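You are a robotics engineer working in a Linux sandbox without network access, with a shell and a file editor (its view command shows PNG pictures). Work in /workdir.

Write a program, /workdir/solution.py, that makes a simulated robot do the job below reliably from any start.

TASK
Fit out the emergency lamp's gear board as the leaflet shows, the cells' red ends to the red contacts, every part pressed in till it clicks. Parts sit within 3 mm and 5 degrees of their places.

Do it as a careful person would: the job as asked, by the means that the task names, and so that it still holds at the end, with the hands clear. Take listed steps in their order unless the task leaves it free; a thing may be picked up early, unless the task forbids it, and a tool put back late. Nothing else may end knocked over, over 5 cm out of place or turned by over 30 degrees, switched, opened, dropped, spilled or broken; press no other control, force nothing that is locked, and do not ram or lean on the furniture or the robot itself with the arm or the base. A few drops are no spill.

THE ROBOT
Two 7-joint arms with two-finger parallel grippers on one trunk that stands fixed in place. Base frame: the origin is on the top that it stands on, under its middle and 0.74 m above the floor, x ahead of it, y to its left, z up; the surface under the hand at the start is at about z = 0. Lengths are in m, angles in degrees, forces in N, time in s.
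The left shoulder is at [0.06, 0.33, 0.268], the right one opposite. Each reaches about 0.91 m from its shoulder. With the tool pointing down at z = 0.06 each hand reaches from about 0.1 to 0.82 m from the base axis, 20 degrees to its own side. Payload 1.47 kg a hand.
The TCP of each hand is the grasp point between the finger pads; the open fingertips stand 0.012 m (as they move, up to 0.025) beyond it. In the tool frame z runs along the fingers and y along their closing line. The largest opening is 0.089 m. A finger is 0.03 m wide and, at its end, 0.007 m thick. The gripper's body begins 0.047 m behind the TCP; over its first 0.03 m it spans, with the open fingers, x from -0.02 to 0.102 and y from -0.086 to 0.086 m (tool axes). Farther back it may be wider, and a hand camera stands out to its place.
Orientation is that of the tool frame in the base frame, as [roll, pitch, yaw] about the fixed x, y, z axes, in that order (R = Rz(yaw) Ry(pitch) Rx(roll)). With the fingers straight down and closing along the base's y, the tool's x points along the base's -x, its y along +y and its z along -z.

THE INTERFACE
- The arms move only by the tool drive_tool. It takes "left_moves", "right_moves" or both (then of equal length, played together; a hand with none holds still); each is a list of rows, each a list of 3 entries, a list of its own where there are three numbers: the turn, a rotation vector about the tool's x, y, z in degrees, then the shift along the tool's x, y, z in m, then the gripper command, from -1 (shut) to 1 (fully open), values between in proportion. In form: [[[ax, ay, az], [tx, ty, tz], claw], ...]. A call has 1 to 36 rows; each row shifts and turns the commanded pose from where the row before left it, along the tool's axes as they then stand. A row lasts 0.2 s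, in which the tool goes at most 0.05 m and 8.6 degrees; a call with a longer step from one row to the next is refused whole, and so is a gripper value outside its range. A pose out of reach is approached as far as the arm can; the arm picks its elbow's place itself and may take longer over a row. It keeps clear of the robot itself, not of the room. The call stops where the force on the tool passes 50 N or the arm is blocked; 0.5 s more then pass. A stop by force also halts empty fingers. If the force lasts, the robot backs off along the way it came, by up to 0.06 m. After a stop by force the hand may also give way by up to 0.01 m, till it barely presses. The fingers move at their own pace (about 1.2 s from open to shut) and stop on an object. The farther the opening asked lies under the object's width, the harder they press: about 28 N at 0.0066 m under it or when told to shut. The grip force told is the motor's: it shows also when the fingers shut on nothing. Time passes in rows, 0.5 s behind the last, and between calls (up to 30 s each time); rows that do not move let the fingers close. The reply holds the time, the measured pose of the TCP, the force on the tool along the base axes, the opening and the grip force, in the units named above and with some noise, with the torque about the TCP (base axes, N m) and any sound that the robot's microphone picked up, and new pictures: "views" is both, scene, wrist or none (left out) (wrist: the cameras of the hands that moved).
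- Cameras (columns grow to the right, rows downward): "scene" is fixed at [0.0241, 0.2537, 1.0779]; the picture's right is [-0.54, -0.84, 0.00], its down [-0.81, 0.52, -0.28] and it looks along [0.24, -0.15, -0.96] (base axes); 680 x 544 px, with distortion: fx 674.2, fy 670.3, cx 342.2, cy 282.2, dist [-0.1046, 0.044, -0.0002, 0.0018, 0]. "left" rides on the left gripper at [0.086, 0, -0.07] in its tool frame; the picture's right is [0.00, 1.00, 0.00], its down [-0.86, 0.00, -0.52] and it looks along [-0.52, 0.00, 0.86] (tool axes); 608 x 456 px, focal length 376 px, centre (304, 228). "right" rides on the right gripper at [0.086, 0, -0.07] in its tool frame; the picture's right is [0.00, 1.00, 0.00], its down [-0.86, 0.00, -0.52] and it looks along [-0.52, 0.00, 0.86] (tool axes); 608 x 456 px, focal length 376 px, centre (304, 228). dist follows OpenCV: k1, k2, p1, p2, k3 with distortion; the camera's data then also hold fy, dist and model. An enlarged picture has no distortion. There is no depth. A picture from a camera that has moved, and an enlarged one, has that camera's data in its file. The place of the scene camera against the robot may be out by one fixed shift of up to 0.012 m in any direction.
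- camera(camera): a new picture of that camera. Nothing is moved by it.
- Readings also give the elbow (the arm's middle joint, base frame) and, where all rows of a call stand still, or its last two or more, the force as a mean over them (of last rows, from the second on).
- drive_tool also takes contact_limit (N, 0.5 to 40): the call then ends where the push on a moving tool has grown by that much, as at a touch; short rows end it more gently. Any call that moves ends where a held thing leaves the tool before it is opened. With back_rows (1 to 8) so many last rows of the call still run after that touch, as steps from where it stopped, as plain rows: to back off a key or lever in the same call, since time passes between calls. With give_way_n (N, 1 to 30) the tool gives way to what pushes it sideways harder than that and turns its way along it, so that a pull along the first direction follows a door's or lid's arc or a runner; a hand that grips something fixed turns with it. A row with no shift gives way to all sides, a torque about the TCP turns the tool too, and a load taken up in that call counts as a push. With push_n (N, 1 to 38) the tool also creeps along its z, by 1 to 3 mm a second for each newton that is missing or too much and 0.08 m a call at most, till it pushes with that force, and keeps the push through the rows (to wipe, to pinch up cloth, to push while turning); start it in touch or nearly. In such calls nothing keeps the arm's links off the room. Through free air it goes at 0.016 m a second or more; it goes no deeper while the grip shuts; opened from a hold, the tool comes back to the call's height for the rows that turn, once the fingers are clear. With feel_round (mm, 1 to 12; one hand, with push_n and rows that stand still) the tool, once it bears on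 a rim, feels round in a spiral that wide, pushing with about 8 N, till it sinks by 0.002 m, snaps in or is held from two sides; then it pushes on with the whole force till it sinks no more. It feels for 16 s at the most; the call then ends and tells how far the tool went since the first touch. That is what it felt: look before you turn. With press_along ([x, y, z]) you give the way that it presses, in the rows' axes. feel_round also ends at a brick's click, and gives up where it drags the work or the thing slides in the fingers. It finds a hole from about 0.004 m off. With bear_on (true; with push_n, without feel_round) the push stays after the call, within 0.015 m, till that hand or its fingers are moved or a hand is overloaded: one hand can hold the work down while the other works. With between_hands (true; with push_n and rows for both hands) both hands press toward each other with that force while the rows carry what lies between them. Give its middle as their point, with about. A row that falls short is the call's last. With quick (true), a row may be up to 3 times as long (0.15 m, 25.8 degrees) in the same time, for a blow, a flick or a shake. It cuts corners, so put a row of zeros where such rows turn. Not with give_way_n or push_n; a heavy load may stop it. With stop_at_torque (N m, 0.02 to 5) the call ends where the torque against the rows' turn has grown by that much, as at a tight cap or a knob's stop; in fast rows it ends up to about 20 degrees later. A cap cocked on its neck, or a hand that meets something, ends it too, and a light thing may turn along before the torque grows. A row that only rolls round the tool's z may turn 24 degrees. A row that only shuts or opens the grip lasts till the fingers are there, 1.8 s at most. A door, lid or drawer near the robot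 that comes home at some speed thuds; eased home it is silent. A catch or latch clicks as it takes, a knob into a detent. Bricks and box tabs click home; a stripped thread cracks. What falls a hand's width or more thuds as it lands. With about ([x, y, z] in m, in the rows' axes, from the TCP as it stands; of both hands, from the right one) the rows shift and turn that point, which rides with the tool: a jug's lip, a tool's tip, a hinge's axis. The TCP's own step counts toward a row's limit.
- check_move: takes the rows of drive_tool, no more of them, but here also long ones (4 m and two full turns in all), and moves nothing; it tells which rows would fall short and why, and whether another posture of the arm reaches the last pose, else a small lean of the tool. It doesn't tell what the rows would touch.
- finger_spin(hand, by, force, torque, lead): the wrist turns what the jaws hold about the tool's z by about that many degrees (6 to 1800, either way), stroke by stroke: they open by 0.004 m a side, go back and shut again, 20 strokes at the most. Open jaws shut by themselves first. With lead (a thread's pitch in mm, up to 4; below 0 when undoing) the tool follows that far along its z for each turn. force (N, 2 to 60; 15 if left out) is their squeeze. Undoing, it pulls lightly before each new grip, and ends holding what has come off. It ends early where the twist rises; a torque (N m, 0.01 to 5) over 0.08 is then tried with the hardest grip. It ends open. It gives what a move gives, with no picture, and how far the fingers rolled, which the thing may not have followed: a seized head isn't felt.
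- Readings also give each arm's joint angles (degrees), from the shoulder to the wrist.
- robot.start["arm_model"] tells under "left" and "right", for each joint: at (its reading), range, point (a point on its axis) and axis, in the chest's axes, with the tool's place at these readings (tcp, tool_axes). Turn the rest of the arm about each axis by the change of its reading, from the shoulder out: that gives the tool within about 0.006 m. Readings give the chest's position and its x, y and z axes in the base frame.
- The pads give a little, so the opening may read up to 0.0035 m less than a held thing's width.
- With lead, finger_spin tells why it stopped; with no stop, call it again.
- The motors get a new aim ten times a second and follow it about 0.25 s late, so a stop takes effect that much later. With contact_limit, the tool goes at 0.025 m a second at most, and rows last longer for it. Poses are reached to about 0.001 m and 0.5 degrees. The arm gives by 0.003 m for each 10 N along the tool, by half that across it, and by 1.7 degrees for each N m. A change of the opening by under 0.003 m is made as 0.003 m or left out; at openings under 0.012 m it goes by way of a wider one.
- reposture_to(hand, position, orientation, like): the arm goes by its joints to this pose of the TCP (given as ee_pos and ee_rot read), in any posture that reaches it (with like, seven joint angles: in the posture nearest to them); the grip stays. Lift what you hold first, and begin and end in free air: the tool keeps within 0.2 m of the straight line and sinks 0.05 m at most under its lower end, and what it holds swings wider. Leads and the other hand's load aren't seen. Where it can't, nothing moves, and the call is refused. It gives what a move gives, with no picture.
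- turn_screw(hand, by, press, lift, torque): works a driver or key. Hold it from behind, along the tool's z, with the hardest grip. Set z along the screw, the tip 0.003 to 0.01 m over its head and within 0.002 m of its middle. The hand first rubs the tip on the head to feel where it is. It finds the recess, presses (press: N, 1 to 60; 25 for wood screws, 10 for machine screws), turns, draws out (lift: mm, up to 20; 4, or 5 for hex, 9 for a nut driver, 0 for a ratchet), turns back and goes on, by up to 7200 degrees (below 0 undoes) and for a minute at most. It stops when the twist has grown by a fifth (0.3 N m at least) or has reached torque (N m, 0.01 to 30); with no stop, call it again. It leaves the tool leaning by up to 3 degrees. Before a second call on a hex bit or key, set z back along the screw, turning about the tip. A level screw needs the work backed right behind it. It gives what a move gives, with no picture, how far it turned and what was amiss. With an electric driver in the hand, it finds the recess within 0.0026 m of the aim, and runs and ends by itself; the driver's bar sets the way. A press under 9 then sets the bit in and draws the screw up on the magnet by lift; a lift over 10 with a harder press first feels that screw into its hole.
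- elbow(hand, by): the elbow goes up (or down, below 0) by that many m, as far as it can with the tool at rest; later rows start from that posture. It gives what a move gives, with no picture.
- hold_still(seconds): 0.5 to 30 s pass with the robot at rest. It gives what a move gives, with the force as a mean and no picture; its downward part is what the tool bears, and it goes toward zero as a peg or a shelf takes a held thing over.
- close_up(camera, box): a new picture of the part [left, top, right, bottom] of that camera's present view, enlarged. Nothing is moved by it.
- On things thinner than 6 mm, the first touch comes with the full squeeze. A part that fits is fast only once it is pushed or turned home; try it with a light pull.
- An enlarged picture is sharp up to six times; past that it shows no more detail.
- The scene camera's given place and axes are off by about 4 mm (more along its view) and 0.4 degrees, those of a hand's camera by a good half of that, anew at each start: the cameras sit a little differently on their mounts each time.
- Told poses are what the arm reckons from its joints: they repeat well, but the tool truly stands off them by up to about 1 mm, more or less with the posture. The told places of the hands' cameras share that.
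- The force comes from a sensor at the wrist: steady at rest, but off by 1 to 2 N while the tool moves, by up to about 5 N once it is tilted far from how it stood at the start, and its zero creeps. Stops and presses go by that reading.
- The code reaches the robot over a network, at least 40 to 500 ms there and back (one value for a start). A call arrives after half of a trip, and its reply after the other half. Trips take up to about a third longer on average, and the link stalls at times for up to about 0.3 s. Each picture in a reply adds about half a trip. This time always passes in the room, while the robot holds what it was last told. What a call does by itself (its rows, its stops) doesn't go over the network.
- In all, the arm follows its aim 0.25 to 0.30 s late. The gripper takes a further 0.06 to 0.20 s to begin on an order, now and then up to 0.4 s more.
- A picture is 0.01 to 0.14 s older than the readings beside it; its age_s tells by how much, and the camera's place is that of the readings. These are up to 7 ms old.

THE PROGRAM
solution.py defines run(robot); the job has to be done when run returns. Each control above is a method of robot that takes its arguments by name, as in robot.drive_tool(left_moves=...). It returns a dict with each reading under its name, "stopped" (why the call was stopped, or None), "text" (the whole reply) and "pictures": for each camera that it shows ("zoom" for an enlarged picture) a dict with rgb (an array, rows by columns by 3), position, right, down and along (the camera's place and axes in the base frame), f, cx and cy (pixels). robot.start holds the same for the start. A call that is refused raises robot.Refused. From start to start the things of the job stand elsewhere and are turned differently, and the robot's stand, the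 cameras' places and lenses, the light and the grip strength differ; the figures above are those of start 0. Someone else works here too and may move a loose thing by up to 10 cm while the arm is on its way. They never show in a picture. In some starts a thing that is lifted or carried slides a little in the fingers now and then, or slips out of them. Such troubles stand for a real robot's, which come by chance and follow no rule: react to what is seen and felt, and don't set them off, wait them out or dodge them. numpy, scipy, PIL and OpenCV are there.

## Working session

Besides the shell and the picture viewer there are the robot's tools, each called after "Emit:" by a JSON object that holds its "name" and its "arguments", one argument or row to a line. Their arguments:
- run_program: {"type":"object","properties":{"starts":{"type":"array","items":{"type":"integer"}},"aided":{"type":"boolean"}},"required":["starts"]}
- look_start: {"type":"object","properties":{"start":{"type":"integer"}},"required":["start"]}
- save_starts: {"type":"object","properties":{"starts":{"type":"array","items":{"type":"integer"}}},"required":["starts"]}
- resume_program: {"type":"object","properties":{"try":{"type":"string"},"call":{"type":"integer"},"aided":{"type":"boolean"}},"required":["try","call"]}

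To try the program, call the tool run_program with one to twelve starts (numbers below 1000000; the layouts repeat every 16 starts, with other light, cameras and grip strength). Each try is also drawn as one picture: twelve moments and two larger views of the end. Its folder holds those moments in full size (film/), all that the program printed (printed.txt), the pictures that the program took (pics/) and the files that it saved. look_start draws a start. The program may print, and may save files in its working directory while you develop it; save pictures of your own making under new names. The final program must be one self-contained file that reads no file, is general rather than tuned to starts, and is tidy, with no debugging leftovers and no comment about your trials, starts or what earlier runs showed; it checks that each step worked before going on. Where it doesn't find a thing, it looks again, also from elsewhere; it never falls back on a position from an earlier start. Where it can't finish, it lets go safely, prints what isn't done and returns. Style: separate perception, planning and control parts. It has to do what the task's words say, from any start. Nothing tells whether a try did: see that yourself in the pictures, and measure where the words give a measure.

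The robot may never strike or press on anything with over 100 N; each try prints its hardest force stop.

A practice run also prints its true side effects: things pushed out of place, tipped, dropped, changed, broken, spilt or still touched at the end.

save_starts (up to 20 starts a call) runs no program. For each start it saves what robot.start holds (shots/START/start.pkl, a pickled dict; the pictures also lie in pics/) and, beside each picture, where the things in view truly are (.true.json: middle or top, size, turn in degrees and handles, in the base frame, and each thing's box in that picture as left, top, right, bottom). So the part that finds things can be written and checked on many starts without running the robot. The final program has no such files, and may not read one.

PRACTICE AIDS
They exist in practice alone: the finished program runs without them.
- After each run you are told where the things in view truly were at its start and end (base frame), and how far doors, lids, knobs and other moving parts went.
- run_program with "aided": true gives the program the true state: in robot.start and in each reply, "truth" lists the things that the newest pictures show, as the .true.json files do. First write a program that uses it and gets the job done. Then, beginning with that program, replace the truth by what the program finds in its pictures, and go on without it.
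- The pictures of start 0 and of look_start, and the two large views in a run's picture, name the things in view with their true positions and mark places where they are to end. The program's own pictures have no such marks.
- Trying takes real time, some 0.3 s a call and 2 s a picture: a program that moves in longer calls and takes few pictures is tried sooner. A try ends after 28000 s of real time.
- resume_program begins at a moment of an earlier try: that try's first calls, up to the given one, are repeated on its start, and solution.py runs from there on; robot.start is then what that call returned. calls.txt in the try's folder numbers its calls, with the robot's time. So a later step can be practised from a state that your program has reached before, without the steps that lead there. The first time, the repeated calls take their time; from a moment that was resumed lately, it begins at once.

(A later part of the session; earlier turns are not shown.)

```bash
cd /workdir; cat src/50_control.py
```

```text
# =============================================================================
# Control: moving an arm, feeling, and taking pictures
# =============================================================================

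MOST_ROWS = 32


class Dropped(Setback):
    """A part has left the fingers."""

    def __init__(self, thing):
        super().__init__("it slipped out of the fingers")
        self.thing = thing


class Arm:
    """One arm with its gripper and camera. Its aim is the commanded pose, its pose the measured one."""

    def __init__(self, robot, side):
        self.robot, self.side, self.chain = robot, side, Chain(side, robot.start)
        self.mount, self.calibrated, self.balance = CAMERA_MOUNT, False, WhiteBalance()
        self.opening = FULL_OPENING
        self.load = None      # the part that it holds, in the tool frame
        self.at_work = True   # away from its parking place
        self.way_out = None   # the pose from which it has slid to a grasp
        self.refused = []     # postures that it would not go to
        self.clicks = 0
        self._read(robot.start)
        self.aim = self.pose

    @property
    def held(self):
        return replace(self.load, pose=self.pose @ self.load.pose)

    def is_near(self, tool):
        """Whether the hand is so nearly over or under this pose that it can go straight there."""
        return norm((place_of(tool) - place_of(self.pose))[:2]) < 30 * MM and gap_between(tool, self.pose)[1] < 20 * DEG

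    def height_over(self, tool):
        return self.pose[2, 3] - tool[2, 3]

    def is_in(self, joints):
        return np.abs(joints - self.joints).max() < 25 * DEG

    def _read(self, reply):
        def reading(name):
            return np.array(reply[f"{self.side}_{name}"])

        self.pose = make_pose(Rotation.from_euler("xyz", reading("ee_rot"), degrees=True), reading("ee_pos"))
        self.joints, self.force = reading("joint angles") * DEG, reading("contact_force")
        self.width = float(reading("gripper_width"))
        self.clicks += "snap" in str(reply.get("heard"))

    def _command(self, control, **arguments):
        try:
            reply = control(**arguments)
        except self.robot.Refused as refusal:
            self.refused.append(np.radians(arguments.get("like", np.degrees(self.joints))))
            raise NoWay(f"the {self.side} arm refused a move") from refusal
        self._read(reply)
        note("stopped", reply["stopped"][:150], self.width) if reply["stopped"] and "row's line" not in reply["stopped"] else None
        note("heard", reply["heard"]) if reply.get("heard") and reply["heard"] != "snap" else None
        shortfall = gap_between(self.pose, self.aim)[0] * ("out of reach" in reply["text"])
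        if reply["stopped"] or shortfall:
            self.aim = self.pose
        if self.load and self.width < 4 * MM:
            lost, self.load = self.held, None
            raise Dropped(lost)
        if shortfall > 3 * MM:
            note("short", reply["text"].split("time_s")[0][:250])
            self.refused.append(self.joints)
            raise Setback(f"the {self.side} arm fell short")
        return reply

    def _drive(self, poses, **options):
        claw = float(np.clip(2 * self.opening / FULL_OPENING - 1, -1, 1))
        steps = [pose_step(inverse(first) @ second) for first, second in zip([self.aim, *poses], poses)]
        self.aim = poses[-1]
        rows = [[(step[3:] / DEG).tolist(), step[:3].tolist(), claw] for step in steps]
        return self._command(self.robot.drive_tool, **{f"{self.side}_moves": rows}, **options)

    def _halted(self):
        """Raises the setback for a move that ended early; by then the fingers may be shutting on nothing."""
        self._drive([self.aim] * 3)
        raise Setback(f"the {self.side} arm was stopped on its way")

    def travel(self, route):
        """Goes through the postures in hops so short that the arm keeps to the planned way."""
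        for start, end in zip([self.joints, *route], route):
            hops = int(np.ceil(max(np.abs((end - start) / DEG / ([45] * 6 + [120])).max(), 1)))
            for joints in np.linspace(start, end, hops + 1)[1:]:
                target = self.chain.tool(joints)
                angles = rotation_of(target).as_euler("xyz", degrees=True)
                if self._command(self.robot.reposture_to, hand=self.side, position=place_of(target).tolist(),
                                 orientation=angles.tolist(), like=(joints / DEG).tolist())["stopped"]:
                    self._halted()
                self.aim = target

    def move(self, target, stride=20 * MM, contact=None):
        """Goes straight toward a pose, till it is there or meets a push of so many newtons."""
        start = self.aim
        line = pose_step(inverse(start) @ target)
        count = int(np.ceil(max(norm(line[:3]) / stride, norm(line[3:]) / (5 * DEG), 1)))
        poses = [start @ step_pose(line * (k + 1) / count) for k in range(count)]
        options = {"contact_limit": contact} if contact else {}
        for first in range(0, count, MOST_ROWS):
            stopped = self._drive(poses[first:first + MOST_ROWS], **options)["stopped"]
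            if stopped and "row's line" in stopped:
                share = place_of(inverse(start) @ self.pose) @ line[:3] / max(line[:3] @ line[:3], 1e-12)
                self.aim = start @ step_pose(line * np.clip(share, 0, 1))
                return
            if stopped:
                self._halted()

    def slide_to(self, entry, tool):
        """Comes down at the entry and slides on from there to the tool's pose, feeling its way."""
        for target, stride, way_out in ((entry, 10 * MM, None), (tool, 5 * MM, entry)):
            self.way_out = way_out
            self.move(target, stride, contact=5)
            if gap_between(self.pose, target)[0] > 3 * MM:
                raise Setback("the fingers didn't get down to it")

    def rise(self, above=0.0):
        """Goes back the way that it came, and straight up to carry height or so much above it."""
        way_out, self.way_out = self.way_out, None
        if way_out is not None:
            self.move(way_out)
        target = raised(at_carry_height(self.aim, self.width, self.load), above)
        if target[2, 3] > self.aim[2, 3] + 1 * MM:
            self.move(target)

    def set_opening(self, opening):
        if opening != self.opening:
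            self.opening = opening
            self._drive([self.aim])

    def let_go(self):
        thing, self.load = self.held, None
        self.set_opening(self.width + RELEASE_GAP)
        return thing

    def tip_over(self):
        """With the fingers round a slender part that stands on its edge, strokes up across it so that it falls flat."""
        gap = 12 * MM
        self.set_opening(self.width + 2 * gap)
        beside = raised(at_carry_height(self.aim, self.width), 7 * MM - CARRY_HEIGHT) @ shift(y=gap)
        self.move(beside)
        self.move(raised(beside, 14 * MM) @ shift(y=22 * MM), stride=5 * MM)

    def press(self, most_force, most_travel):
        """From a touch, pushes down step by step till a click, the force or the travel ends it."""
        self._drive([self.aim] * 2)
        clicks, top, rest_force = self.clicks, self.pose[2, 3], self.force
        push = np.zeros(3)
        while self.clicks == clicks and push[2] < most_force and top - self.pose[2, 3] < most_travel:
            step = self.chain.downward(self.aim, 3 * MM) * [push[2] > 2, push[2] > 2, 1] + push * [1, 1, 0] / 5000
            if self._drive([shift(*step) @ self.aim] * 3)["stopped"] or self.pose[2, 3] - self.aim[2, 3] > 35 * MM:
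                break
            push = self.force - rest_force
        note("press", round(1000 * (top - self.pose[2, 3]), 1), push.round(1), self.clicks - clicks)
        self.relax()

    def wiggle(self, radius):
        """From a touch, circles once under a light push, so that the held part slips off an edge."""
        pushing, angles = shift(*self.chain.downward(self.aim, 2.5 * MM)) @ self.aim, np.arange(11) * np.pi / 4
        self._drive([*shift(radius * np.cos(angles), radius * np.sin(angles)) @ pushing, pushing])
        self.relax()

    def relax(self):
        """Takes the push off by aiming where the tool is."""
        self.move(shift(*(place_of(self.pose) - place_of(self.aim))) @ self.aim, stride=6 * MM)

    def _view(self, picture):
        if self.pose[2, 3] > 0.1:
            self.balance.take_in(picture["rgb"])
        view = View(picture, place_of(self.pose), self.mount, self.balance.gains)
        margin = int((1 if self.calibrated else 3) * MM * view.focal / 0.11)
        view.free &= ~view.outline(finger_solids(self.width), view.tool, margin)
        return view

    def first_view(self):
        return self._view(self.robot.start["pictures"][self.side])

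    def look(self):
        picture = self._drive([self.aim], views="wrist")["pictures"][self.side]
        return self._view(picture)

    def look_closely(self, points):
        """An enlarged view of the part of the picture that has these points in it."""
        whole = self.robot.start["pictures"][self.side]
        size = np.array(whole["rgb"].shape[1::-1])
        local = apply(inverse(self.pose @ self.mount), points)
        pixels = [whole["cx"], whole["cy"]] + whole["f"] * local[:, :2] / np.maximum(local[:, 2:], 0.02)
        half = size / 2 * np.clip(((np.ptp(pixels, axis=0) + 50) / size).max(), 0.25, 1)
        middle = np.clip((pixels.min(0) + pixels.max(0)) / 2, half, size - half)
        box = np.r_[middle - half, middle + half].astype(int).tolist()
        return self._view(self.robot.close_up(camera=self.side, box=box)["pictures"]["zoom"])
```

```bash
cd /workdir; cat src/60_job.py
```

```text
# =============================================================================
# The job
# =============================================================================

TRIES_PER_STEP = 20
VIEWS_PER_SEARCH, SEARCHES_PER_STEP = 20, 5
MOST_PRESSES = 3
HOVER = 6 * MM  # over the height at which a part may first meet the board
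AIM_OFFSETS = np.array([0, 0, 1.5, -1.5]) * MM  # along the pads, where a held part's place is least sure
WIGGLE_RADII = np.array([1.8, 2.6, 3.4]) * MM
FIRM_PUSH, GENTLE_PUSH = 35, 12  # newtons

# A picture that shows too little to be worked out is met like any other setback.
SETBACKS = (Setback, ValueError, IndexError, cv2.error)


class Job:
    """Works through the leaflet's steps, trying a step afresh whenever something goes wrong in it."""

    def __init__(self, robot):
        self.arms = [Arm(robot, side) for side in SIDES]
        self.bench = Bench([np.zeros(3)] + [arm.chain.shoulder for arm in self.arms])
        self.planner = Planner(self.bench, self.arms, robot.start["pictures"]["scene"]["position"])
        self.active = self.arms[0]  # the arm that moved last
        self.in_seat = False        # the present step's part lies in its seat
        self.may_detour = True      # it has not been set down for a better grasp yet
        self.lost = None            # it may lie anyhow near this pose
        self.clicks_before = 0
        self.silent_presses = 0
        self.vain_searches = 0

    @property
    def clicked(self):
        return sum(arm.clicks for arm in self.arms) > self.clicks_before

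    def run(self):
        for arm in self.arms:
            self.bench.take_in(arm.first_view(), self.planner.robot_balls(arm))
        for number, seat in enumerate(SEATS, 1):
            if not self.do_step(seat):
                print("Not done:", ", ".join(left.kind.name for left in SEATS[number - 1:]))
                break
            print(f"{number}. The {seat.kind.name} is home.")
        self.withdraw()

    def withdraw(self):
        """Sets down what is still held and takes the hands away."""
        for _ in range(3):
            try:
                self.free_hands()
                self.park(self.active)
                return
            except SETBACKS as setback:
                print(f"Setback in withdrawing: {setback}.")

    def do_step(self, seat):
        self.in_seat, self.may_detour, self.lost = False, True, None
        self.silent_presses = self.vain_searches = 0
        self.clicks_before = sum(arm.clicks for arm in self.arms)
        for _ in range(TRIES_PER_STEP):
            try:
                self.free_hands()
                self.find_board()
                if not self.in_seat:
                    self.bring(seat)
                if self.in_seat:
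                    self.press_home(seat)
                    self.bench.note_step_done()
                    return True
            except SETBACKS as setback:
                print(f"Setback with the {seat.kind.name}: {setback}.")
                note("at", "" if isinstance(setback, Setback) else __import__("traceback").format_exc())
                if isinstance(setback, Dropped):
                    self.lose(setback.thing)
            if self.vain_searches >= SEARCHES_PER_STEP:
                break
        return False

    def lose(self, thing):
        """Notes that the present step's part may lie anyhow near where it last was."""
        self.bench.give_up(thing)
        self.lost, self.in_seat, self.may_detour = thing, False, True

    # ----- getting about and looking -----

    def travel(self, arm, joints):
        """Lifts the hand clear and takes the arm to a posture, by another route if one fails."""
        arm.rise()
        for routes_left in (2, 1, 0):
            try:
                if joint_travel(arm.joints, joints) > 0.5 * DEG:
                    arm.travel(self.planner.route(arm, joints))
                return
            except NoWay:
                note("no way")
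                if not routes_left:
                    raise

    def park(self, arm):
        if arm.at_work:
            self.travel(arm, self.planner.parked[arm])
            arm.at_work = False

    def go(self, arm, joints):
        self.park(self.planner.other(arm))
        self.active, arm.at_work = arm, True
        self.travel(arm, joints)

    def look(self, arm, busy_with=()):
        view = arm.look()
        self.bench.take_in(view, self.planner.robot_balls(arm), busy_with)
        return view

    def board(self):
        """The board, as the last view has shown it."""
        if not self.bench.board:
            raise Setback("the board has moved")
        return self.bench.board

    def search(self, found, interest=1.0):
        """Looks where the bench has been seen least, till something is found. Tells whether it was."""
        for _ in range(VIEWS_PER_SEARCH):
            choice = not found() and self.planner.search_view(self.bench.worth_searching() * interest)
            if not choice:
                break
            arm, joints = choice
            self.go(arm, joints)
            arm.set_opening(FULL_OPENING)
            self.look(arm)
            note("search", arm.side, [(t.kind.name[:4], round(float(t.trust), 1)) for t in self.bench.loose if t.kind is SEATS[self.bench.steps_done].kind])
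        self.vain_searches += not found()
        return bool(found())

    def find_board(self):
        if not self.bench.leaflet_seen and self.bench.steps_done == 0:
            self.search(lambda: self.bench.leaflet_seen, nearness([0.45, 0, 0], [0.1, 0.35, 1]))
        if not self.search(lambda: self.bench.board, nearness([0.28, 0, 0], 0.25)):
            raise Setback("the board is nowhere to be seen")

    def calibrate(self, arm):
        """Finds how the arm's camera truly sits, by looking at the board from three sides."""
        if arm.calibrated:
            return
        sightings = []
        for joints in self.planner.views_round(arm, self.bench.board.place, 0.26):
            self.go(arm, joints)
            arm.set_opening(FULL_OPENING)
            view = self.look(arm)
            sightings.append((view, self.board()))
        if len(sightings) == 3:
            result = calibrated(sightings)
            if not result:
                raise Setback("the views of the board don't agree")
            arm.mount, self.bench.board = result
            note("mount", diff(CAMERA_MOUNT, arm.mount))
        arm.calibrated = True

    # ----- fetching a part -----

    def bring(self, seat):
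        """Takes a part to its seat, or to where it can be grasped better."""
        fallen = self.lost and self.find_fallen()
        lies_in = fallen and self.bench.lies_in(seat, fallen)
        if lies_in and self.silent_presses < MOST_PRESSES:
            self.bench.remove(fallen)
            self.in_seat = True
            return
        # The clamp bar looks the same upside down, but then it doesn't click.
        transfer = self.line_up(seat, fallen, turn_over=lies_in and seat.kind is CLAMP_BAR)
        self.pick_up(transfer)
        self.go(transfer.arm, transfer.over_goal)
        if transfer.to_seat:
            self.put_in(transfer.arm, seat)
        else:
            self.set_down(transfer.arm, transfer.goal)
            self.may_detour = False

    def find_fallen(self, again=False):
        """Gives the lost part or None, looking from several sides; once more if it lies far from where it was lost."""
        lost, target = self.lost, self.lost.place * [1, 1, 0] + [0, 0, 0.02]
        self.bench.remove(lost)
        rounds = {arm: self.planner.views_round(arm, target, 0.22) for arm in self.arms}
        arm = max(self.arms, key=lambda arm: len(rounds[arm]) + 0.5 * (arm is self.active))
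        self.calibrate(arm)
        views = []
        for joints in rounds[arm]:
            self.go(arm, joints)
            arm.set_opening(FULL_OPENING)
            views.append(self.look(arm, [lost]))
        self.board()
        self.lost = None
        fallen = self.bench.take_in_fallen(views, lost) if views else None
        if fallen and norm((fallen.place - target)[:2]) > 60 * MM and not again:
            self.lost = fallen
            return self.find_fallen(again=True)
        note("found", lost.kind.name, (lost.place / MM).round(), fallen and ((fallen.place / MM).round(1), round(tilt_of(fallen.pose) / DEG), round(fallen.trust, 2)))
        return fallen

    def find_part(self, kind):
        """Searches the bench till a part of this kind is known; failing that, picks a place for a closer look."""
        if not self.search(lambda: self.bench.parts(kind) and self.bench.board):
            missing, self.bench.missing = self.bench.missing, None
            if not missing and self.bench.board:
                missing = Thing(kind, self.bench.board.pose @ shift(self.planner.random.choice([-0.06, 0.06])))
            if missing:
                self.lose(replace(missing, kind=kind))
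                self.bench.missing = None
            raise Setback("it is nowhere to be seen")

    def line_up(self, seat, fallen, turn_over):
        """Goes over a part and plans anew by what shows there, till a hand is over its grasp.

        The hand goes at once for a part that several views have shown, as they have a fallen one.
        """
        earlier = list(self.bench.loose)
        for looks in range(6):
            self.find_part(seat.kind)
            things = [fallen] if fallen else self.bench.parts(seat.kind)
            search = TransferSearch(self.planner, seat)
            transfer = turn_over and search.turning_over(things[0]) or search.best(things, self.may_detour)
            if not transfer:
                for thing in things:
                    self.bench.give_up(thing)
                raise Setback("no grasp reaches it")
            arm, thing = transfer.arm, transfer.grasp.thing
            if thing not in earlier and arm.is_near(transfer.entry) and arm.is_in(transfer.over_part):
                return transfer
            note("plan", arm.side, (thing.place / MM).round(), (transfer.over_part / DEG).round(), round(transfer.cost, 1))
            self.calibrate(arm)
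            self.go(arm, transfer.over_part)
            arm.set_opening(transfer.opening)
            if fallen or thing not in earlier and looks >= 3:
                return transfer
            earlier, expected = list(self.bench.loose), replace(thing)
            self.look(arm)
            if not any(other not in earlier and other.overlaps(thing) for other in self.bench.parts(seat.kind)):
                note("not there", round(expected.trust, 2))
                missed_before = seat.kind in self.bench.astray
                self.bench.give_up(thing)
                if expected.trust < 0.6:
                    self.bench.mirages.append(expected)
                if missed_before and not self.bench.parts(seat.kind):
                    self.lost = thing
                    raise Setback("it is not where it seemed to be")
        raise Setback("it can't be made out")

    def pick_up(self, transfer):
        arm, grasp, thing = transfer.arm, transfer.grasp, transfer.grasp.thing
        note("pick", arm.side, (thing.place / MM).round(1), round(heading_of(thing.pose) / DEG), round(tilt_of(thing.pose) / DEG), round(thing.trust, 2), "lean", round(grasp.lean / DEG), "cost", round(transfer.cost, 1), transfer.to_seat)
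        arm.move(at_carry_height(transfer.entry, transfer.opening))
        arm.set_opening(transfer.opening)
        self.planner.failed_grasps.append(grasp.pose)
        if not thing.stands_upright:
            self.lost = thing
        seen = self.grip(transfer)
        self.planner.failed_grasps.pop()
        self.bench.remove(thing)
        self.lost = None
        arm.load = replace(seen, pose=between_pads(inverse(arm.pose) @ seen.pose, inverse(grasp.hold)))
        arm.rise()

    def grip(self, transfer):
        """Goes down round the part and shuts the fingers on it. Gives the part as it was seen between them."""
        arm, grasp, thing = transfer.arm, transfer.grasp, transfer.grasp.thing
        arm.slide_to(transfer.entry, grasp.pose)
        seen = part_in(arm.look_closely(thing.corners), thing, self.bench.things_besides(thing))
        offset = (seen.place - thing.place) @ arm.pose[:3, :3]
        least_trust = 0.2 if thing.stands_upright else 0.45  # in the hand's shadow its edges may be faint
        if seen.trust < least_trust or (np.abs(offset) > np.array([6, 3, 4]) * MM).any():
            raise Setback("it is not between the fingers")
        arm.set_opening(SHUT)
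        if not -4 * MM < arm.width - grasp.width < 1.5 * MM:
            width = arm.width
            arm.set_opening(transfer.opening)
            raise Setback(f"the fingers closed to {width / MM:.1f} mm, not to {grasp.width / MM:.1f} mm")
        return seen

    def set_down(self, arm, goal):
        arm.move(goal @ inverse(arm.load.pose), stride=3 * MM, contact=3)
        thing = arm.let_go()
        self.bench.give_up(thing)
        if thing.kind is CLAMP_BAR and abs(thing.pose[2, 1]) > np.sin(45 * DEG):
            arm.tip_over()
        arm.set_opening(min(arm.width + 10 * MM, FULL_OPENING))
        arm.rise()
        self.look(arm)
        there = [part for part in self.bench.parts(thing.kind) if norm(part.place - thing.place) < 30 * MM]
        if not any(part.stands_upright for part in there):
            self.lost = thing

    def free_hands(self):
        """Sets a part that is still in the fingers down on bare table."""
        arm = self.active
        if arm.load:
            goal, joints = self.planner.resting_place(arm)
            self.go(arm, joints)
            self.set_down(arm, goal)

    # ----- putting it in -----

    def seated(self, seat):
        """The part as it is to sit."""
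        return Thing(seat.kind, self.board().pose @ seat.pose)

    def tool_at_seat(self, arm, seat):
        return upright_over(self.seated(seat).pose, arm.held) @ inverse(arm.load.pose)

    def put_in(self, arm, seat):
        """Lowers the held part till its seat guides it, and lets go of it there."""
        for offset in AIM_OFFSETS:
            self.hold_over(arm, seat)
            target = self.sight_seat(arm, seat)
            if self.lower_in(arm, seat, shift(*offset * target[:3, 0] * [1, 1, 0]) @ target):
                arm.let_go()
                self.in_seat, self.silent_presses = True, 0
                return
            arm.rise()
        raise Setback("it doesn't go into its seat")

    def lower_in(self, arm, seat, target):
        """Goes down toward the target, with ever wider wiggles where the part catches. Tells whether it is in."""
        kind = seat.kind
        arm.move(raised(target, kind.lead_in + HOVER / 2), contact=6)
        arm.move(raised(target, kind.let_go_at), stride=2 * MM, contact=4)
        note("touch", diff(target, arm.pose), arm.force)
        if arm.height_over(target) > kind.lead_in + 4 * MM:
            self.lost = self.seated(seat)
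            raise Setback("something lies in its way")
        for radius in WIGGLE_RADII:
            caught_at = arm.height_over(target)
            if self.clicked or not kind.guided_from < caught_at < kind.lead_in + 1.5 * MM:
                break
            arm.wiggle(radius)
            note("wiggled", diff(target, arm.pose), arm.force)
            if kind.guided_from < arm.height_over(target) < caught_at - 1 * MM:
                arm.move(raised(arm.aim, kind.let_go_at - arm.height_over(target)), stride=1 * MM, contact=4)
                note("on", diff(target, arm.pose), arm.force)
        return self.clicked or arm.height_over(target) <= kind.guided_from

    def hold_over(self, arm, seat):
        """Brings the held part over its seat, by what a view of both shows."""
        for _ in range(3):
            arm.load = load_in(self.look(arm, [arm.held]), arm.load)
            target = raised(self.tool_at_seat(arm, seat), seat.kind.let_go_at)
            joints = self.planner.posture_over(arm, target)
            if arm.is_near(target) and arm.is_in(joints):
                break
            self.go(arm, joints)
        arm.move(at_carry_height(target, arm.width, arm.load))

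    def sight_seat(self, arm, seat):
        """Takes a close view of the held part from just over its seat. Gives the tool's pose that has it home."""
        corners = seat.kind.shape.corners
        arm.move(raised(self.tool_at_seat(arm, seat), seat.kind.lead_in + HOVER), stride=5 * MM, contact=4)
        surroundings = apply(self.seated(seat).pose, corners + np.sign(corners) * [12 * MM, 12 * MM, 0])
        view = arm.look_closely(np.r_[apply(arm.held.pose, corners), surroundings])
        arm.load = load_in(view, arm.load)
        board = fit([view], self.bench.board, leeway(1, 0.3, 0.15, 0.3), 2 * MM, [arm.held])
        note("board", round(board.trust, 2), diff(self.bench.board.pose, board.pose))
        if board.trust < 0.5:
            self.bench.lose_board()
            raise Setback("the board has moved")
        self.bench.board = board
        return self.tool_at_seat(arm, seat)

    def press_home(self, seat):
        """Presses the part with the shut fingertips till it clicks."""
        before = self.seated(seat)
        top = apply(before.pose, [0, 0, seat.kind.shape.size[2] / 2])
        arm, tool, joints = self.planner.press_posture(self.active, top)
        self.go(arm, joints)
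        arm.set_opening(SHUT)
        self.look(arm, [before])
        drift = self.seated(seat).place - before.place
        if norm(drift) > 12 * MM:
            raise Setback("the board has moved")
        tool = shift(*drift) @ tool
        arm.move(raised(tool, 14 * MM))
        arm.move(raised(tool, -3 * MM), stride=4 * MM, contact=3)
        height = arm.height_over(tool)
        note("top", round(height / MM, 1))
        if -2 * MM < height < seat.kind.guided_from + 2 * MM:
            arm.press(GENTLE_PUSH if self.clicked else FIRM_PUSH, height + 4 * MM)
        self.check_home(arm, seat, arm.height_over(tool))

    def check_home(self, arm, seat, height):
        """Judges a press by the click, by the height at which the fingertips ended, and by a look at the part."""
        arm.rise(10 * MM)
        view = self.look(arm, [self.seated(seat)])
        seated = self.seated(seat)
        seen = fit([view], seated, leeway(1, 0.5, 1, 2), 2 * MM, [self.bench.board])
        note("check", round(seen.trust, 2), diff(seated.pose, seen.pose), round(height / MM, 1), self.clicked)
        in_place = seen.trust > 0.6 and norm(seen.place - seated.place) < 2 * MM
        if self.clicked and (in_place or abs(height) < 2.5 * MM):
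            return
        self.silent_presses += 1
        if in_place and self.silent_presses < MOST_PRESSES:
            raise Setback("it has not clicked")
        if not in_place or abs(height) > 1 * MM or seat.kind is CLAMP_BAR:
            self.lose(seated)
            raise Setback("it doesn't click in" if in_place else "it is not in its seat")


def run(robot):
    Job(robot).run()
```

```bash
cd /workdir; cat src/33_fallen.py src/35_bench.py
```

```text
# =============================================================================
# Perception: a fallen part, which may lie anyhow
# =============================================================================

QUARTER_TURNS = np.array([make_pose(rotation, (0, 0, 0)) for rotation in Rotation.create_group("O")])


class Evidence:
    """What a view says for and against a part's colours, once the known things are accounted for."""

    def __init__(self, view, kind, others):
        self.view, self.heights = view, np.zeros(view.free.shape)
        painted = np.full(view.free.shape, "", "U6")
        for other in others:
            into = inverse(other.pose)
            for solid in other.kind.shape.solids:
                rows, columns = np.nonzero(view.outline([solid], other.pose, 0))
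                ends = apply(into, view.on_level(np.c_[columns, rows], 0.0))
                heights = view.eye[2] * (1 - solid.entry(apply(into, view.eye), ends))
                nearer = heights > self.heights[rows, columns]
                self.heights[rows[nearer], columns[nearer]] = heights[nearer]
                painted[rows[nearer], columns[nearer]] = solid.colour

        self.votes = {colour: self._votes(colour, painted) for colour in sorted(set(kind.shape.close_colours))}

    def _votes(self, colour, painted):
        """For each pixel: up to 1 where the colour shows and nothing known accounts for it, -1 where it doesn't."""
        masks = self.view.masks
        if colour == "black":
            body = masks["black"] & ~masks["white"]
            patches = [(body & ~masks["grey"], 0.3), (body & masks["grey"], 1.0)]  # what is only dark may be a shadow
        elif colour == "grey":
            patches = [(ndimage.binary_dilation(masks["white"], iterations=2), np.where(painted == "white", 0.5, 1.0))]
        else:
            patches = [(masks[colour], 1.0)]
        known = np.isin(painted, ("white", "grey") if colour == "white" else colour)
        unknown = ~ndimage.binary_dilation(known, iterations=3)
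        votes = np.full(painted.shape, -1.0)
        for shown, weight in patches:
            new = shown & unknown & self.view.free
            votes = np.where(shown, weight * (new & ~large_patches(new, 15000)), votes)
        return votes * self.view.free

    def support(self, kind, poses):
        """For each pose, the share of the part's outline that has its colours, less the share that has others."""
        every = max(len(kind.shape.close_spots) // 200, 1)
        spots, colours = kind.shape.close_spots[::every], kind.shape.close_colours[::every]
        points = apply(poses, spots[:, 0])
        pixels = self.view.project(points)
        unhidden = points[..., 2] > self.view.read(self.heights, pixels) - 1 * MM
        areas = facing_areas(self.view, spots, poses) * unhidden / (len(spots) / 4)
        return sum((areas[:, colours == colour] * self.view.read(votes, pixels[:, colours == colour])).sum(1)
                   for colour, votes in self.votes.items())


class FallenSearch:
    """Seeks a part near where it was lost, in views from several sides: first by its colours, then by its edges."""

    def __init__(self, views, lost, others, empty_seats):
        self.views, self.lost, self.kind, self.others = views, lost, lost.kind, others
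        self.board = next(other for other in others if other.kind.is_board)
        self.in_seats = [raised(self.board.pose @ seat.pose, 1 * MM) for seat in empty_seats if seat.kind is self.kind]
        self.evidence = [Evidence(view, lost.kind, others) for view in views]
        self.random = np.random.default_rng(0)

    def best(self):
        """The part, or None."""
        rough, _ = self._climbed(self._first_guesses(), [5] * 3)
        rough, _ = self._climbed(rough[:8], [4, 3, 3, 2, 2])
        poses, scores = self._climbed(np.r_[rough[0] @ QUARTER_TURNS, rough[1:3]], [3, 3, 2, 2, 1])
        standing = shift(*place_of(poses[0])) @ turn("z", heading_of(poses[0]))
        best = self._sharpest([*poses[scores > scores[0] - 0.2][:14], standing, *self.in_seats])
        tips = [best.pose @ turn(axis, angle * DEG) for axis in "xyz" for angle in (-18, 18)]
        best = self._sharpest([best.pose, squared(best.pose), *tips])
        if self.kind.has_top:
            best = self._sharpest([best.pose, best.pose @ UPSIDE_DOWN, best.pose @ turn("y", np.pi)])
        elif best.pose[2, 2] < 0:
            best.pose = best.pose @ UPSIDE_DOWN
        note("fallen", scores[0].round(2), round(best.trust, 2), round(self._support(best.pose[None])[0], 2))
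        # In a socket of its own colour a part adds no colour to the picture.
        in_seat = any(norm(best.place - place_of(pose)) < 3 * MM for pose in self.in_seats)
        return best if best.trust > 0.5 and self._support(best.pose[None])[0] > (-0.15 if in_seat else 0.05) else None

    def _support(self, poses):
        """How well the colours speak for each pose, less for one that is sunk in the board or far from the loss."""
        corners, plate = apply(poses, self.kind.shape.solids[0].corners), self.board.kind.shape.solids[0]
        over_board = plate.distance(apply(inverse(self.board.pose), corners) * [1, 1, 0] + [0, 0, 5 * MM]) < 0
        sunk = np.maximum((over_board * BOARD_TOP * MM - corners[..., 2]).max(-1) - 1 * MM, 0)
        far = np.maximum(norm((place_of(poses) - self.lost.place)[:, :2]) - 0.06, 0)
        return np.mean([each.support(self.kind, poses) for each in self.evidence], 0) - 30 * sunk - 2 * far

    def _first_guesses(self):
        """Poses straight under where it was lost, and the best of many that put a colour of it on a patch."""
        shape = self.kind.shape
        guesses = list(raised(self.lost.pose, np.array([0.015, 0.028, 0.04]) - self.lost.place[2]))
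        for each in self.evidence:
            for colour, votes in each.votes.items():
                patches = [(centre, area) for centre, area in blobs(votes > 0.4)
                           if norm((each.view.on_level(centre, 0.02) - self.lost.place)[:2]) < 0.14]
                for centre, _ in sorted(patches, key=lambda patch: -patch[1])[:3]:
                    heights = self.random.uniform(0.005, 0.055, 400)
                    poses = shift(*each.view.on_level(np.tile(centre, (400, 1)), heights).T)
                    poses[:, :3, :3] = Rotation.random(400, random_state=self.random).as_matrix()
                    poses = poses @ shift(*-shape.close_spots[shape.close_colours == colour, 0].mean(0))
                    guesses += list(poses[np.argsort(-self._support(poses))[:2]])
        return np.array(guesses)

    def _climbed(self, poses, spreads):
        """The poses, each improved by random steps of up to so many millimetres, with their support; the best first."""
        size = self.kind.shape.size
        levers = np.maximum(np.sqrt(size @ size - size ** 2) / 3, 8 * MM)
        for spread in spreads:
            steps = self.random.normal(size=(len(poses), 30, 6))
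            steps *= self.random.uniform(0, spread * MM, (len(poses), 30, 1))
            steps[:, 0] = 0
            nudges = shift(*np.moveaxis(steps[..., :3], -1, 0))
            turns = Rotation.from_rotvec(steps[..., 3:].reshape(-1, 3) / levers)
            nudges[..., :3, :3] = turns.as_matrix().reshape(-1, 30, 3, 3)
            trials = poses[:, None] @ nudges
            scores = self._support(trials.reshape(-1, 4, 4)).reshape(len(poses), -1)
            poses = trials[np.arange(len(poses)), scores.argmax(1)]
        order = np.argsort(-scores.max(1))
        return poses[order], scores.max(1)[order]

    def _sharpest(self, poses):
        """Of the parts fitted from these poses, the one that the views bear out best.

        A pose that shows prints tells more than a blank one, and upright wins a tie.
        """
        shape, rivals = self.kind.shape, []
        for pose in poses:
            seen = fit(self.views, Thing(self.kind, pose), leeway(3, 3, 8, 8), 2.5 * MM, self.others)
            trusts = sorted(agreement(view, seen, self.others) for view in self.views)
            shown = np.concatenate([visible_edges(view, shape, seen.pose, self.others) for view in self.views])
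            telling = min(shape.edge_print_normals[shown].any(1).sum() / 40, 1)
            merit = np.mean(trusts) + 0.5 * self._support(seen.pose[None])[0] + 0.13 * telling + 0.02 * seen.pose[2, 2]
            rivals.append((merit, replace(seen, trust=np.mean(trusts[-2:]))))
        return max(rivals, key=lambda rival: rival[0])[1]


# =============================================================================
# Perception: what is known of the bench
# =============================================================================

MAP_STEP, MAP_CORNER = 5 * MM, np.array([-0.1, -0.8])
MAP = np.stack(np.meshgrid(np.arange(200), np.arange(340), 0, indexing="ij"), -1)[:, :, 0] * MAP_STEP
MAP[..., :2] += MAP_CORNER
WORK_AREA = np.array([[-0.03, -0.62], [0.66, 0.72]])
SEARCH_GRID = MAP[::5, ::5].reshape(-1, 3)
FOOT_RADIUS = 0.068
SHARP_RANGE = 0.42  # the farthest distance at which small parts can be told apart

# Until the leaflet has been seen, all the room in which it may stand is kept clear.
LEAFLET_ZONE = Solid(apply(shift(0.44), LEAFLET.corners * [1.3, 1.7, 1]))


def map_values(grid, points):
    index = np.rint((points[..., :2] - MAP_CORNER) / MAP_STEP).astype(int).clip(0, np.array(grid.shape) - 1)
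    return grid[index[..., 0], index[..., 1]]


def nearness(place, spread):
    """For each point of the search grid, 1 at the place, falling off round it."""
    return np.exp(-norm((SEARCH_GRID - place) / spread) ** 2)


def behind_balls(balls, eye, points):
    """Which points have a ball between them and the eye."""
    rays, centres = unit(points - eye), balls[:, :3] - eye
    along = (rays @ centres.T).clip(0, norm(points - eye)[:, None])
    return (norm(centres) ** 2 - 2 * along * (rays @ centres.T) + along ** 2 < balls[:, 3] ** 2).any(1)


class LeafletFinder:
    """Sums up, over the views, how well each pose of the leaflet puts its pale face against the table's green."""

    def __init__(self):
        x, y, heading = np.meshgrid(np.arange(0.38, 0.6, 5 * MM), np.arange(-0.25, 0.25, 5 * MM), np.arange(-10, 11, 2))
        self.places = np.c_[x.ravel(), y.ravel(), heading.ravel() * DEG]
        self.votes = np.zeros((len(self.places), 3))  # for its lower edge and its two ends

    def _rim(self, inset):
        """For each pose, points so far inside the face's lower edge (14 of them) and its ends (4 each)."""
        lower = [(inset, y) for y in np.linspace(-0.95, 0.95, 14) * LEAFLET_HALF_WIDTH]
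        ends = [(up, side * (LEAFLET_HALF_WIDTH - inset)) for side in (-1, 1) for up in (0.015, 0.03, 0.045, 0.06)]
        x, y, heading = self.places.T
        return apply(shift(x, y) @ turn("z", heading), [up * LEAFLET_SLOPE + [0, y, 0] for up, y in lower + ends])

    def take_in(self, view):
        """The leaflet, once its lower edge and one of its ends have shown."""
        inner, outer = view.project(self._rim(6 * MM)), view.project(self._rim(-6 * MM))
        shown = view.read(view.free, inner) & view.read(view.free, outer)
        borne_out = view.read(view.masks["white"], inner) & view.read(view.masks["green"], outer)
        self.votes += np.add.reduceat(shown * np.where(borne_out, 1, -0.5), [0, 14, 18], axis=1)
        scores = self.votes.sum(1)
        best = scores > scores.max() - 1
        lower, *ends = self.votes[best].mean(0)
        x, y, heading = self.places[best].mean(0)
        return LEAFLET.moved(shift(x, y) @ turn("z", heading)) if lower >= 8 and max(ends) >= 3 else None


class Bench:
    """The board, the loose parts, the leaflet and the walls, as the views so far have shown them."""

    def __init__(self, feet):
        self.feet = np.array(feet)[:, :2]                # where the robot stands on the table
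        self.steps_done = 0
        self.board, self.loose, self.leaflet = None, [], LEAFLET_ZONE
        self.missing = None                              # the part last missed, as it was last known
        self.astray = set()                              # kinds of which one may lie on its side
        self.mirages = []                                # what looked like a part from afar, but not from close by
        self.walls = np.array([0.65, 0.50])              # the room is free at least up to this x and y
        self.table, self.bare = np.zeros((2, *MAP.shape[:2]), bool)
        self.leaflet_finder = LeafletFinder()
        self.unsearched = np.ones(len(SEARCH_GRID))

    @property
    def leaflet_seen(self):
        return self.leaflet is not LEAFLET_ZONE

    @property
    def kinds_left(self):
        return list(dict.fromkeys(seat.kind for seat in SEATS[self.steps_done:]))

    def parts(self, kind):
        return [thing for thing in self.loose if thing.kind is kind]

    def may_lie_at(self, points):
        """Where a thing can lie at all."""
        inside = ((points[..., :2] > WORK_AREA[0]) & (points[..., :2] < WORK_AREA[1])).all(-1)
        off_robot = norm(points[..., None, :2] - self.feet).min(-1) > FOOT_RADIUS
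        return inside & off_robot & (self.leaflet.distance(points + [0, 0, 0.02]) > 0)

    def things_besides(self, *things):
        return [other for other in [self.board] + self.loose if other and other not in things]

    def lies_in(self, seat, thing):
        """Whether a part lies so in its seat that a push takes it home."""
        home = upright_over(self.board.pose @ seat.pose, thing)
        offset, angle = thing.place - place_of(home), gap_between(home, thing.pose)[1]
        return norm(offset[:2]) < 3 * MM and offset[2] < seat.kind.guided_from and angle < 15 * DEG

    def take_in(self, view, robot_balls, busy_with=()):
        """Brings everything up to date with a whole picture; while a part is in work, only the board."""
        view.block_where(lambda eye, points: behind_balls(robot_balls, eye, points))
        if self.steps_done == 0 or not self.leaflet_seen:
            self.leaflet = self.leaflet_finder.take_in(view) or self.leaflet
        view.block_where(lambda eye, points: self.leaflet.entry(eye, points, inset=-6 * MM) < 1)
        self._chart(view)
        self._track_board(view, busy_with)
        if not busy_with:
            self._track_parts(view)
            self._mark_searched(view)

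    def _chart(self, view):
        pixels, near = view.project(MAP), norm(MAP - view.eye) < 0.6
        green, tray = (view.read(large_patches(view.masks[colour] & view.free, 12000), pixels) & near
                       for colour in ("green", TRAY_COLOUR))
        self.bare = np.where(view.read(view.free, pixels) & near, green, self.bare)
        self.table |= green | tray
        for axis in (0, 1):
            spanned = np.flatnonzero(self.table.sum(1 - axis) > 20)
            self.walls[axis] = np.max(MAP_CORNER[axis] + spanned * MAP_STEP, initial=self.walls[axis])

    def _track_board(self, view, others):
        if self.board:
            if view.share_shown(self.board) < (0.15 if others else 0.4):
                return
            board = board_in(view, self.board, others)
            if board:
                self.board = board
                return
            note("board lost", view.share_shown(self.board))
            self.lose_board()
        found = detect(view, (board_after(self.steps_done),), others, wanted=self.may_lie_at)
        self.board = found[0] if found and found[0].trust > 0.5 else None
        if self.board:
            self.loose = [thing for thing in self.loose if self.board.distance(thing.place) > 25 * MM]

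    def _track_parts(self, view):
        def well_shown(thing):
            return view.share_shown(thing) > 0.9 and view.depth(thing.place) < SHARP_RANGE

        board = [self.board] if self.board else []
        expected = [thing for thing in self.loose if well_shown(thing)]
        for thing in expected:
            thing.trust /= 2
        for thing in detect(view, self.kinds_left, board, expected, self.may_lie_at, self.astray):
            if any(thing.overlaps(mirage) and thing.trust < mirage.trust + 0.15 for mirage in self.mirages):
                continue
            rivals = [other for other in self.loose + board if thing.overlaps(other)]
            if not rivals or well_shown(thing) and self.board not in rivals:
                self.loose = [other for other in self.loose if other not in rivals] + [thing]
        self.loose = [thing for thing in self.loose if thing.trust > 0.3 and self.may_lie_at(thing.place)]

    def _mark_searched(self, view):
        pixels, near = view.project(SEARCH_GRID), view.depth(SEARCH_GRID) < SHARP_RANGE
        inner = cv2.erode(view.free.astype(np.uint8), np.ones((41, 41), np.uint8), borderValue=0) > 0
        self.unsearched[view.read(np.ones_like(view.free), pixels) & near] *= 0.6
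        self.unsearched[view.read(inner, pixels) & near] *= 0.05

    def worth_searching(self):
        return self.unsearched * self.may_lie_at(SEARCH_GRID) * (SEARCH_GRID[:, :2] < self.walls + 0.1).all(1)

    def search_again(self, place):
        """Makes the whole bench worth another look, most of all round this place."""
        self.unsearched = 0.3 + 5 * nearness(place, 0.13)

    def lose_board(self):
        """Notes that the board is no longer where it was."""
        self.search_again(self.board.place)
        self.board = None

    def remove(self, thing):
        self.loose = [other for other in self.loose if other.kind is not thing.kind or not other.overlaps(thing)]

    def give_up(self, thing):
        """Notes that a part is no longer where it was."""
        self.remove(thing)
        self.missing = thing
        self.astray.add(thing.kind)
        self.search_again(thing.place)

    def take_in_fallen(self, views, lost):
        """The part that views from several sides show near where one was lost, or None."""
        tipped = [thing for thing in self.parts(lost.kind) if not thing.stands_upright]
        fallen = FallenSearch(views, lost, self.things_besides(*tipped), SEATS[self.steps_done:]).best()
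        if fallen:
            self.loose = [thing for thing in self.loose if not thing.overlaps(fallen)] + [fallen]
        return fallen

    def note_step_done(self):
        self.steps_done += 1
        self.missing, self.mirages = None, []
        self.board = replace(self.board, kind=board_after(self.steps_done))
        self.loose = [thing for thing in self.loose if thing.kind in self.kinds_left]

    def is_clear(self, points, gap, ignored=()):
        """Whether all the points keep this far from the things on the bench."""
        near = [thing for thing in self.things_besides(*ignored)
                if norm(points - thing.place).min() <= gap + thing.kind.shape.radius]
        return all(thing.distance(points).min() > gap for thing in near)

    def free_spots(self, radius):
        """A few places with bare table all round them, those in easy reach of both arms first."""
        room = ndimage.distance_transform_edt(self.bare, MAP_STEP)
        spots = SEARCH_GRID[(map_values(room, SEARCH_GRID) > radius) & (np.abs(SEARCH_GRID[:, 0] - 0.3) < 0.17)]
        spots = [spot for spot in spots if self.may_lie_at(spot) and self.is_clear(spot[None] + [0, 0, 5 * MM], radius)]
        chosen = []
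        for spot in sorted(spots, key=lambda spot: norm(spot - [0.35, 0, 0]) - 2 * min(map_values(room, spot), 0.09)):
            if len(chosen) < 4 and all(norm(spot - other) > 0.07 for other in chosen):
                chosen.append(spot)
        return chosen
```

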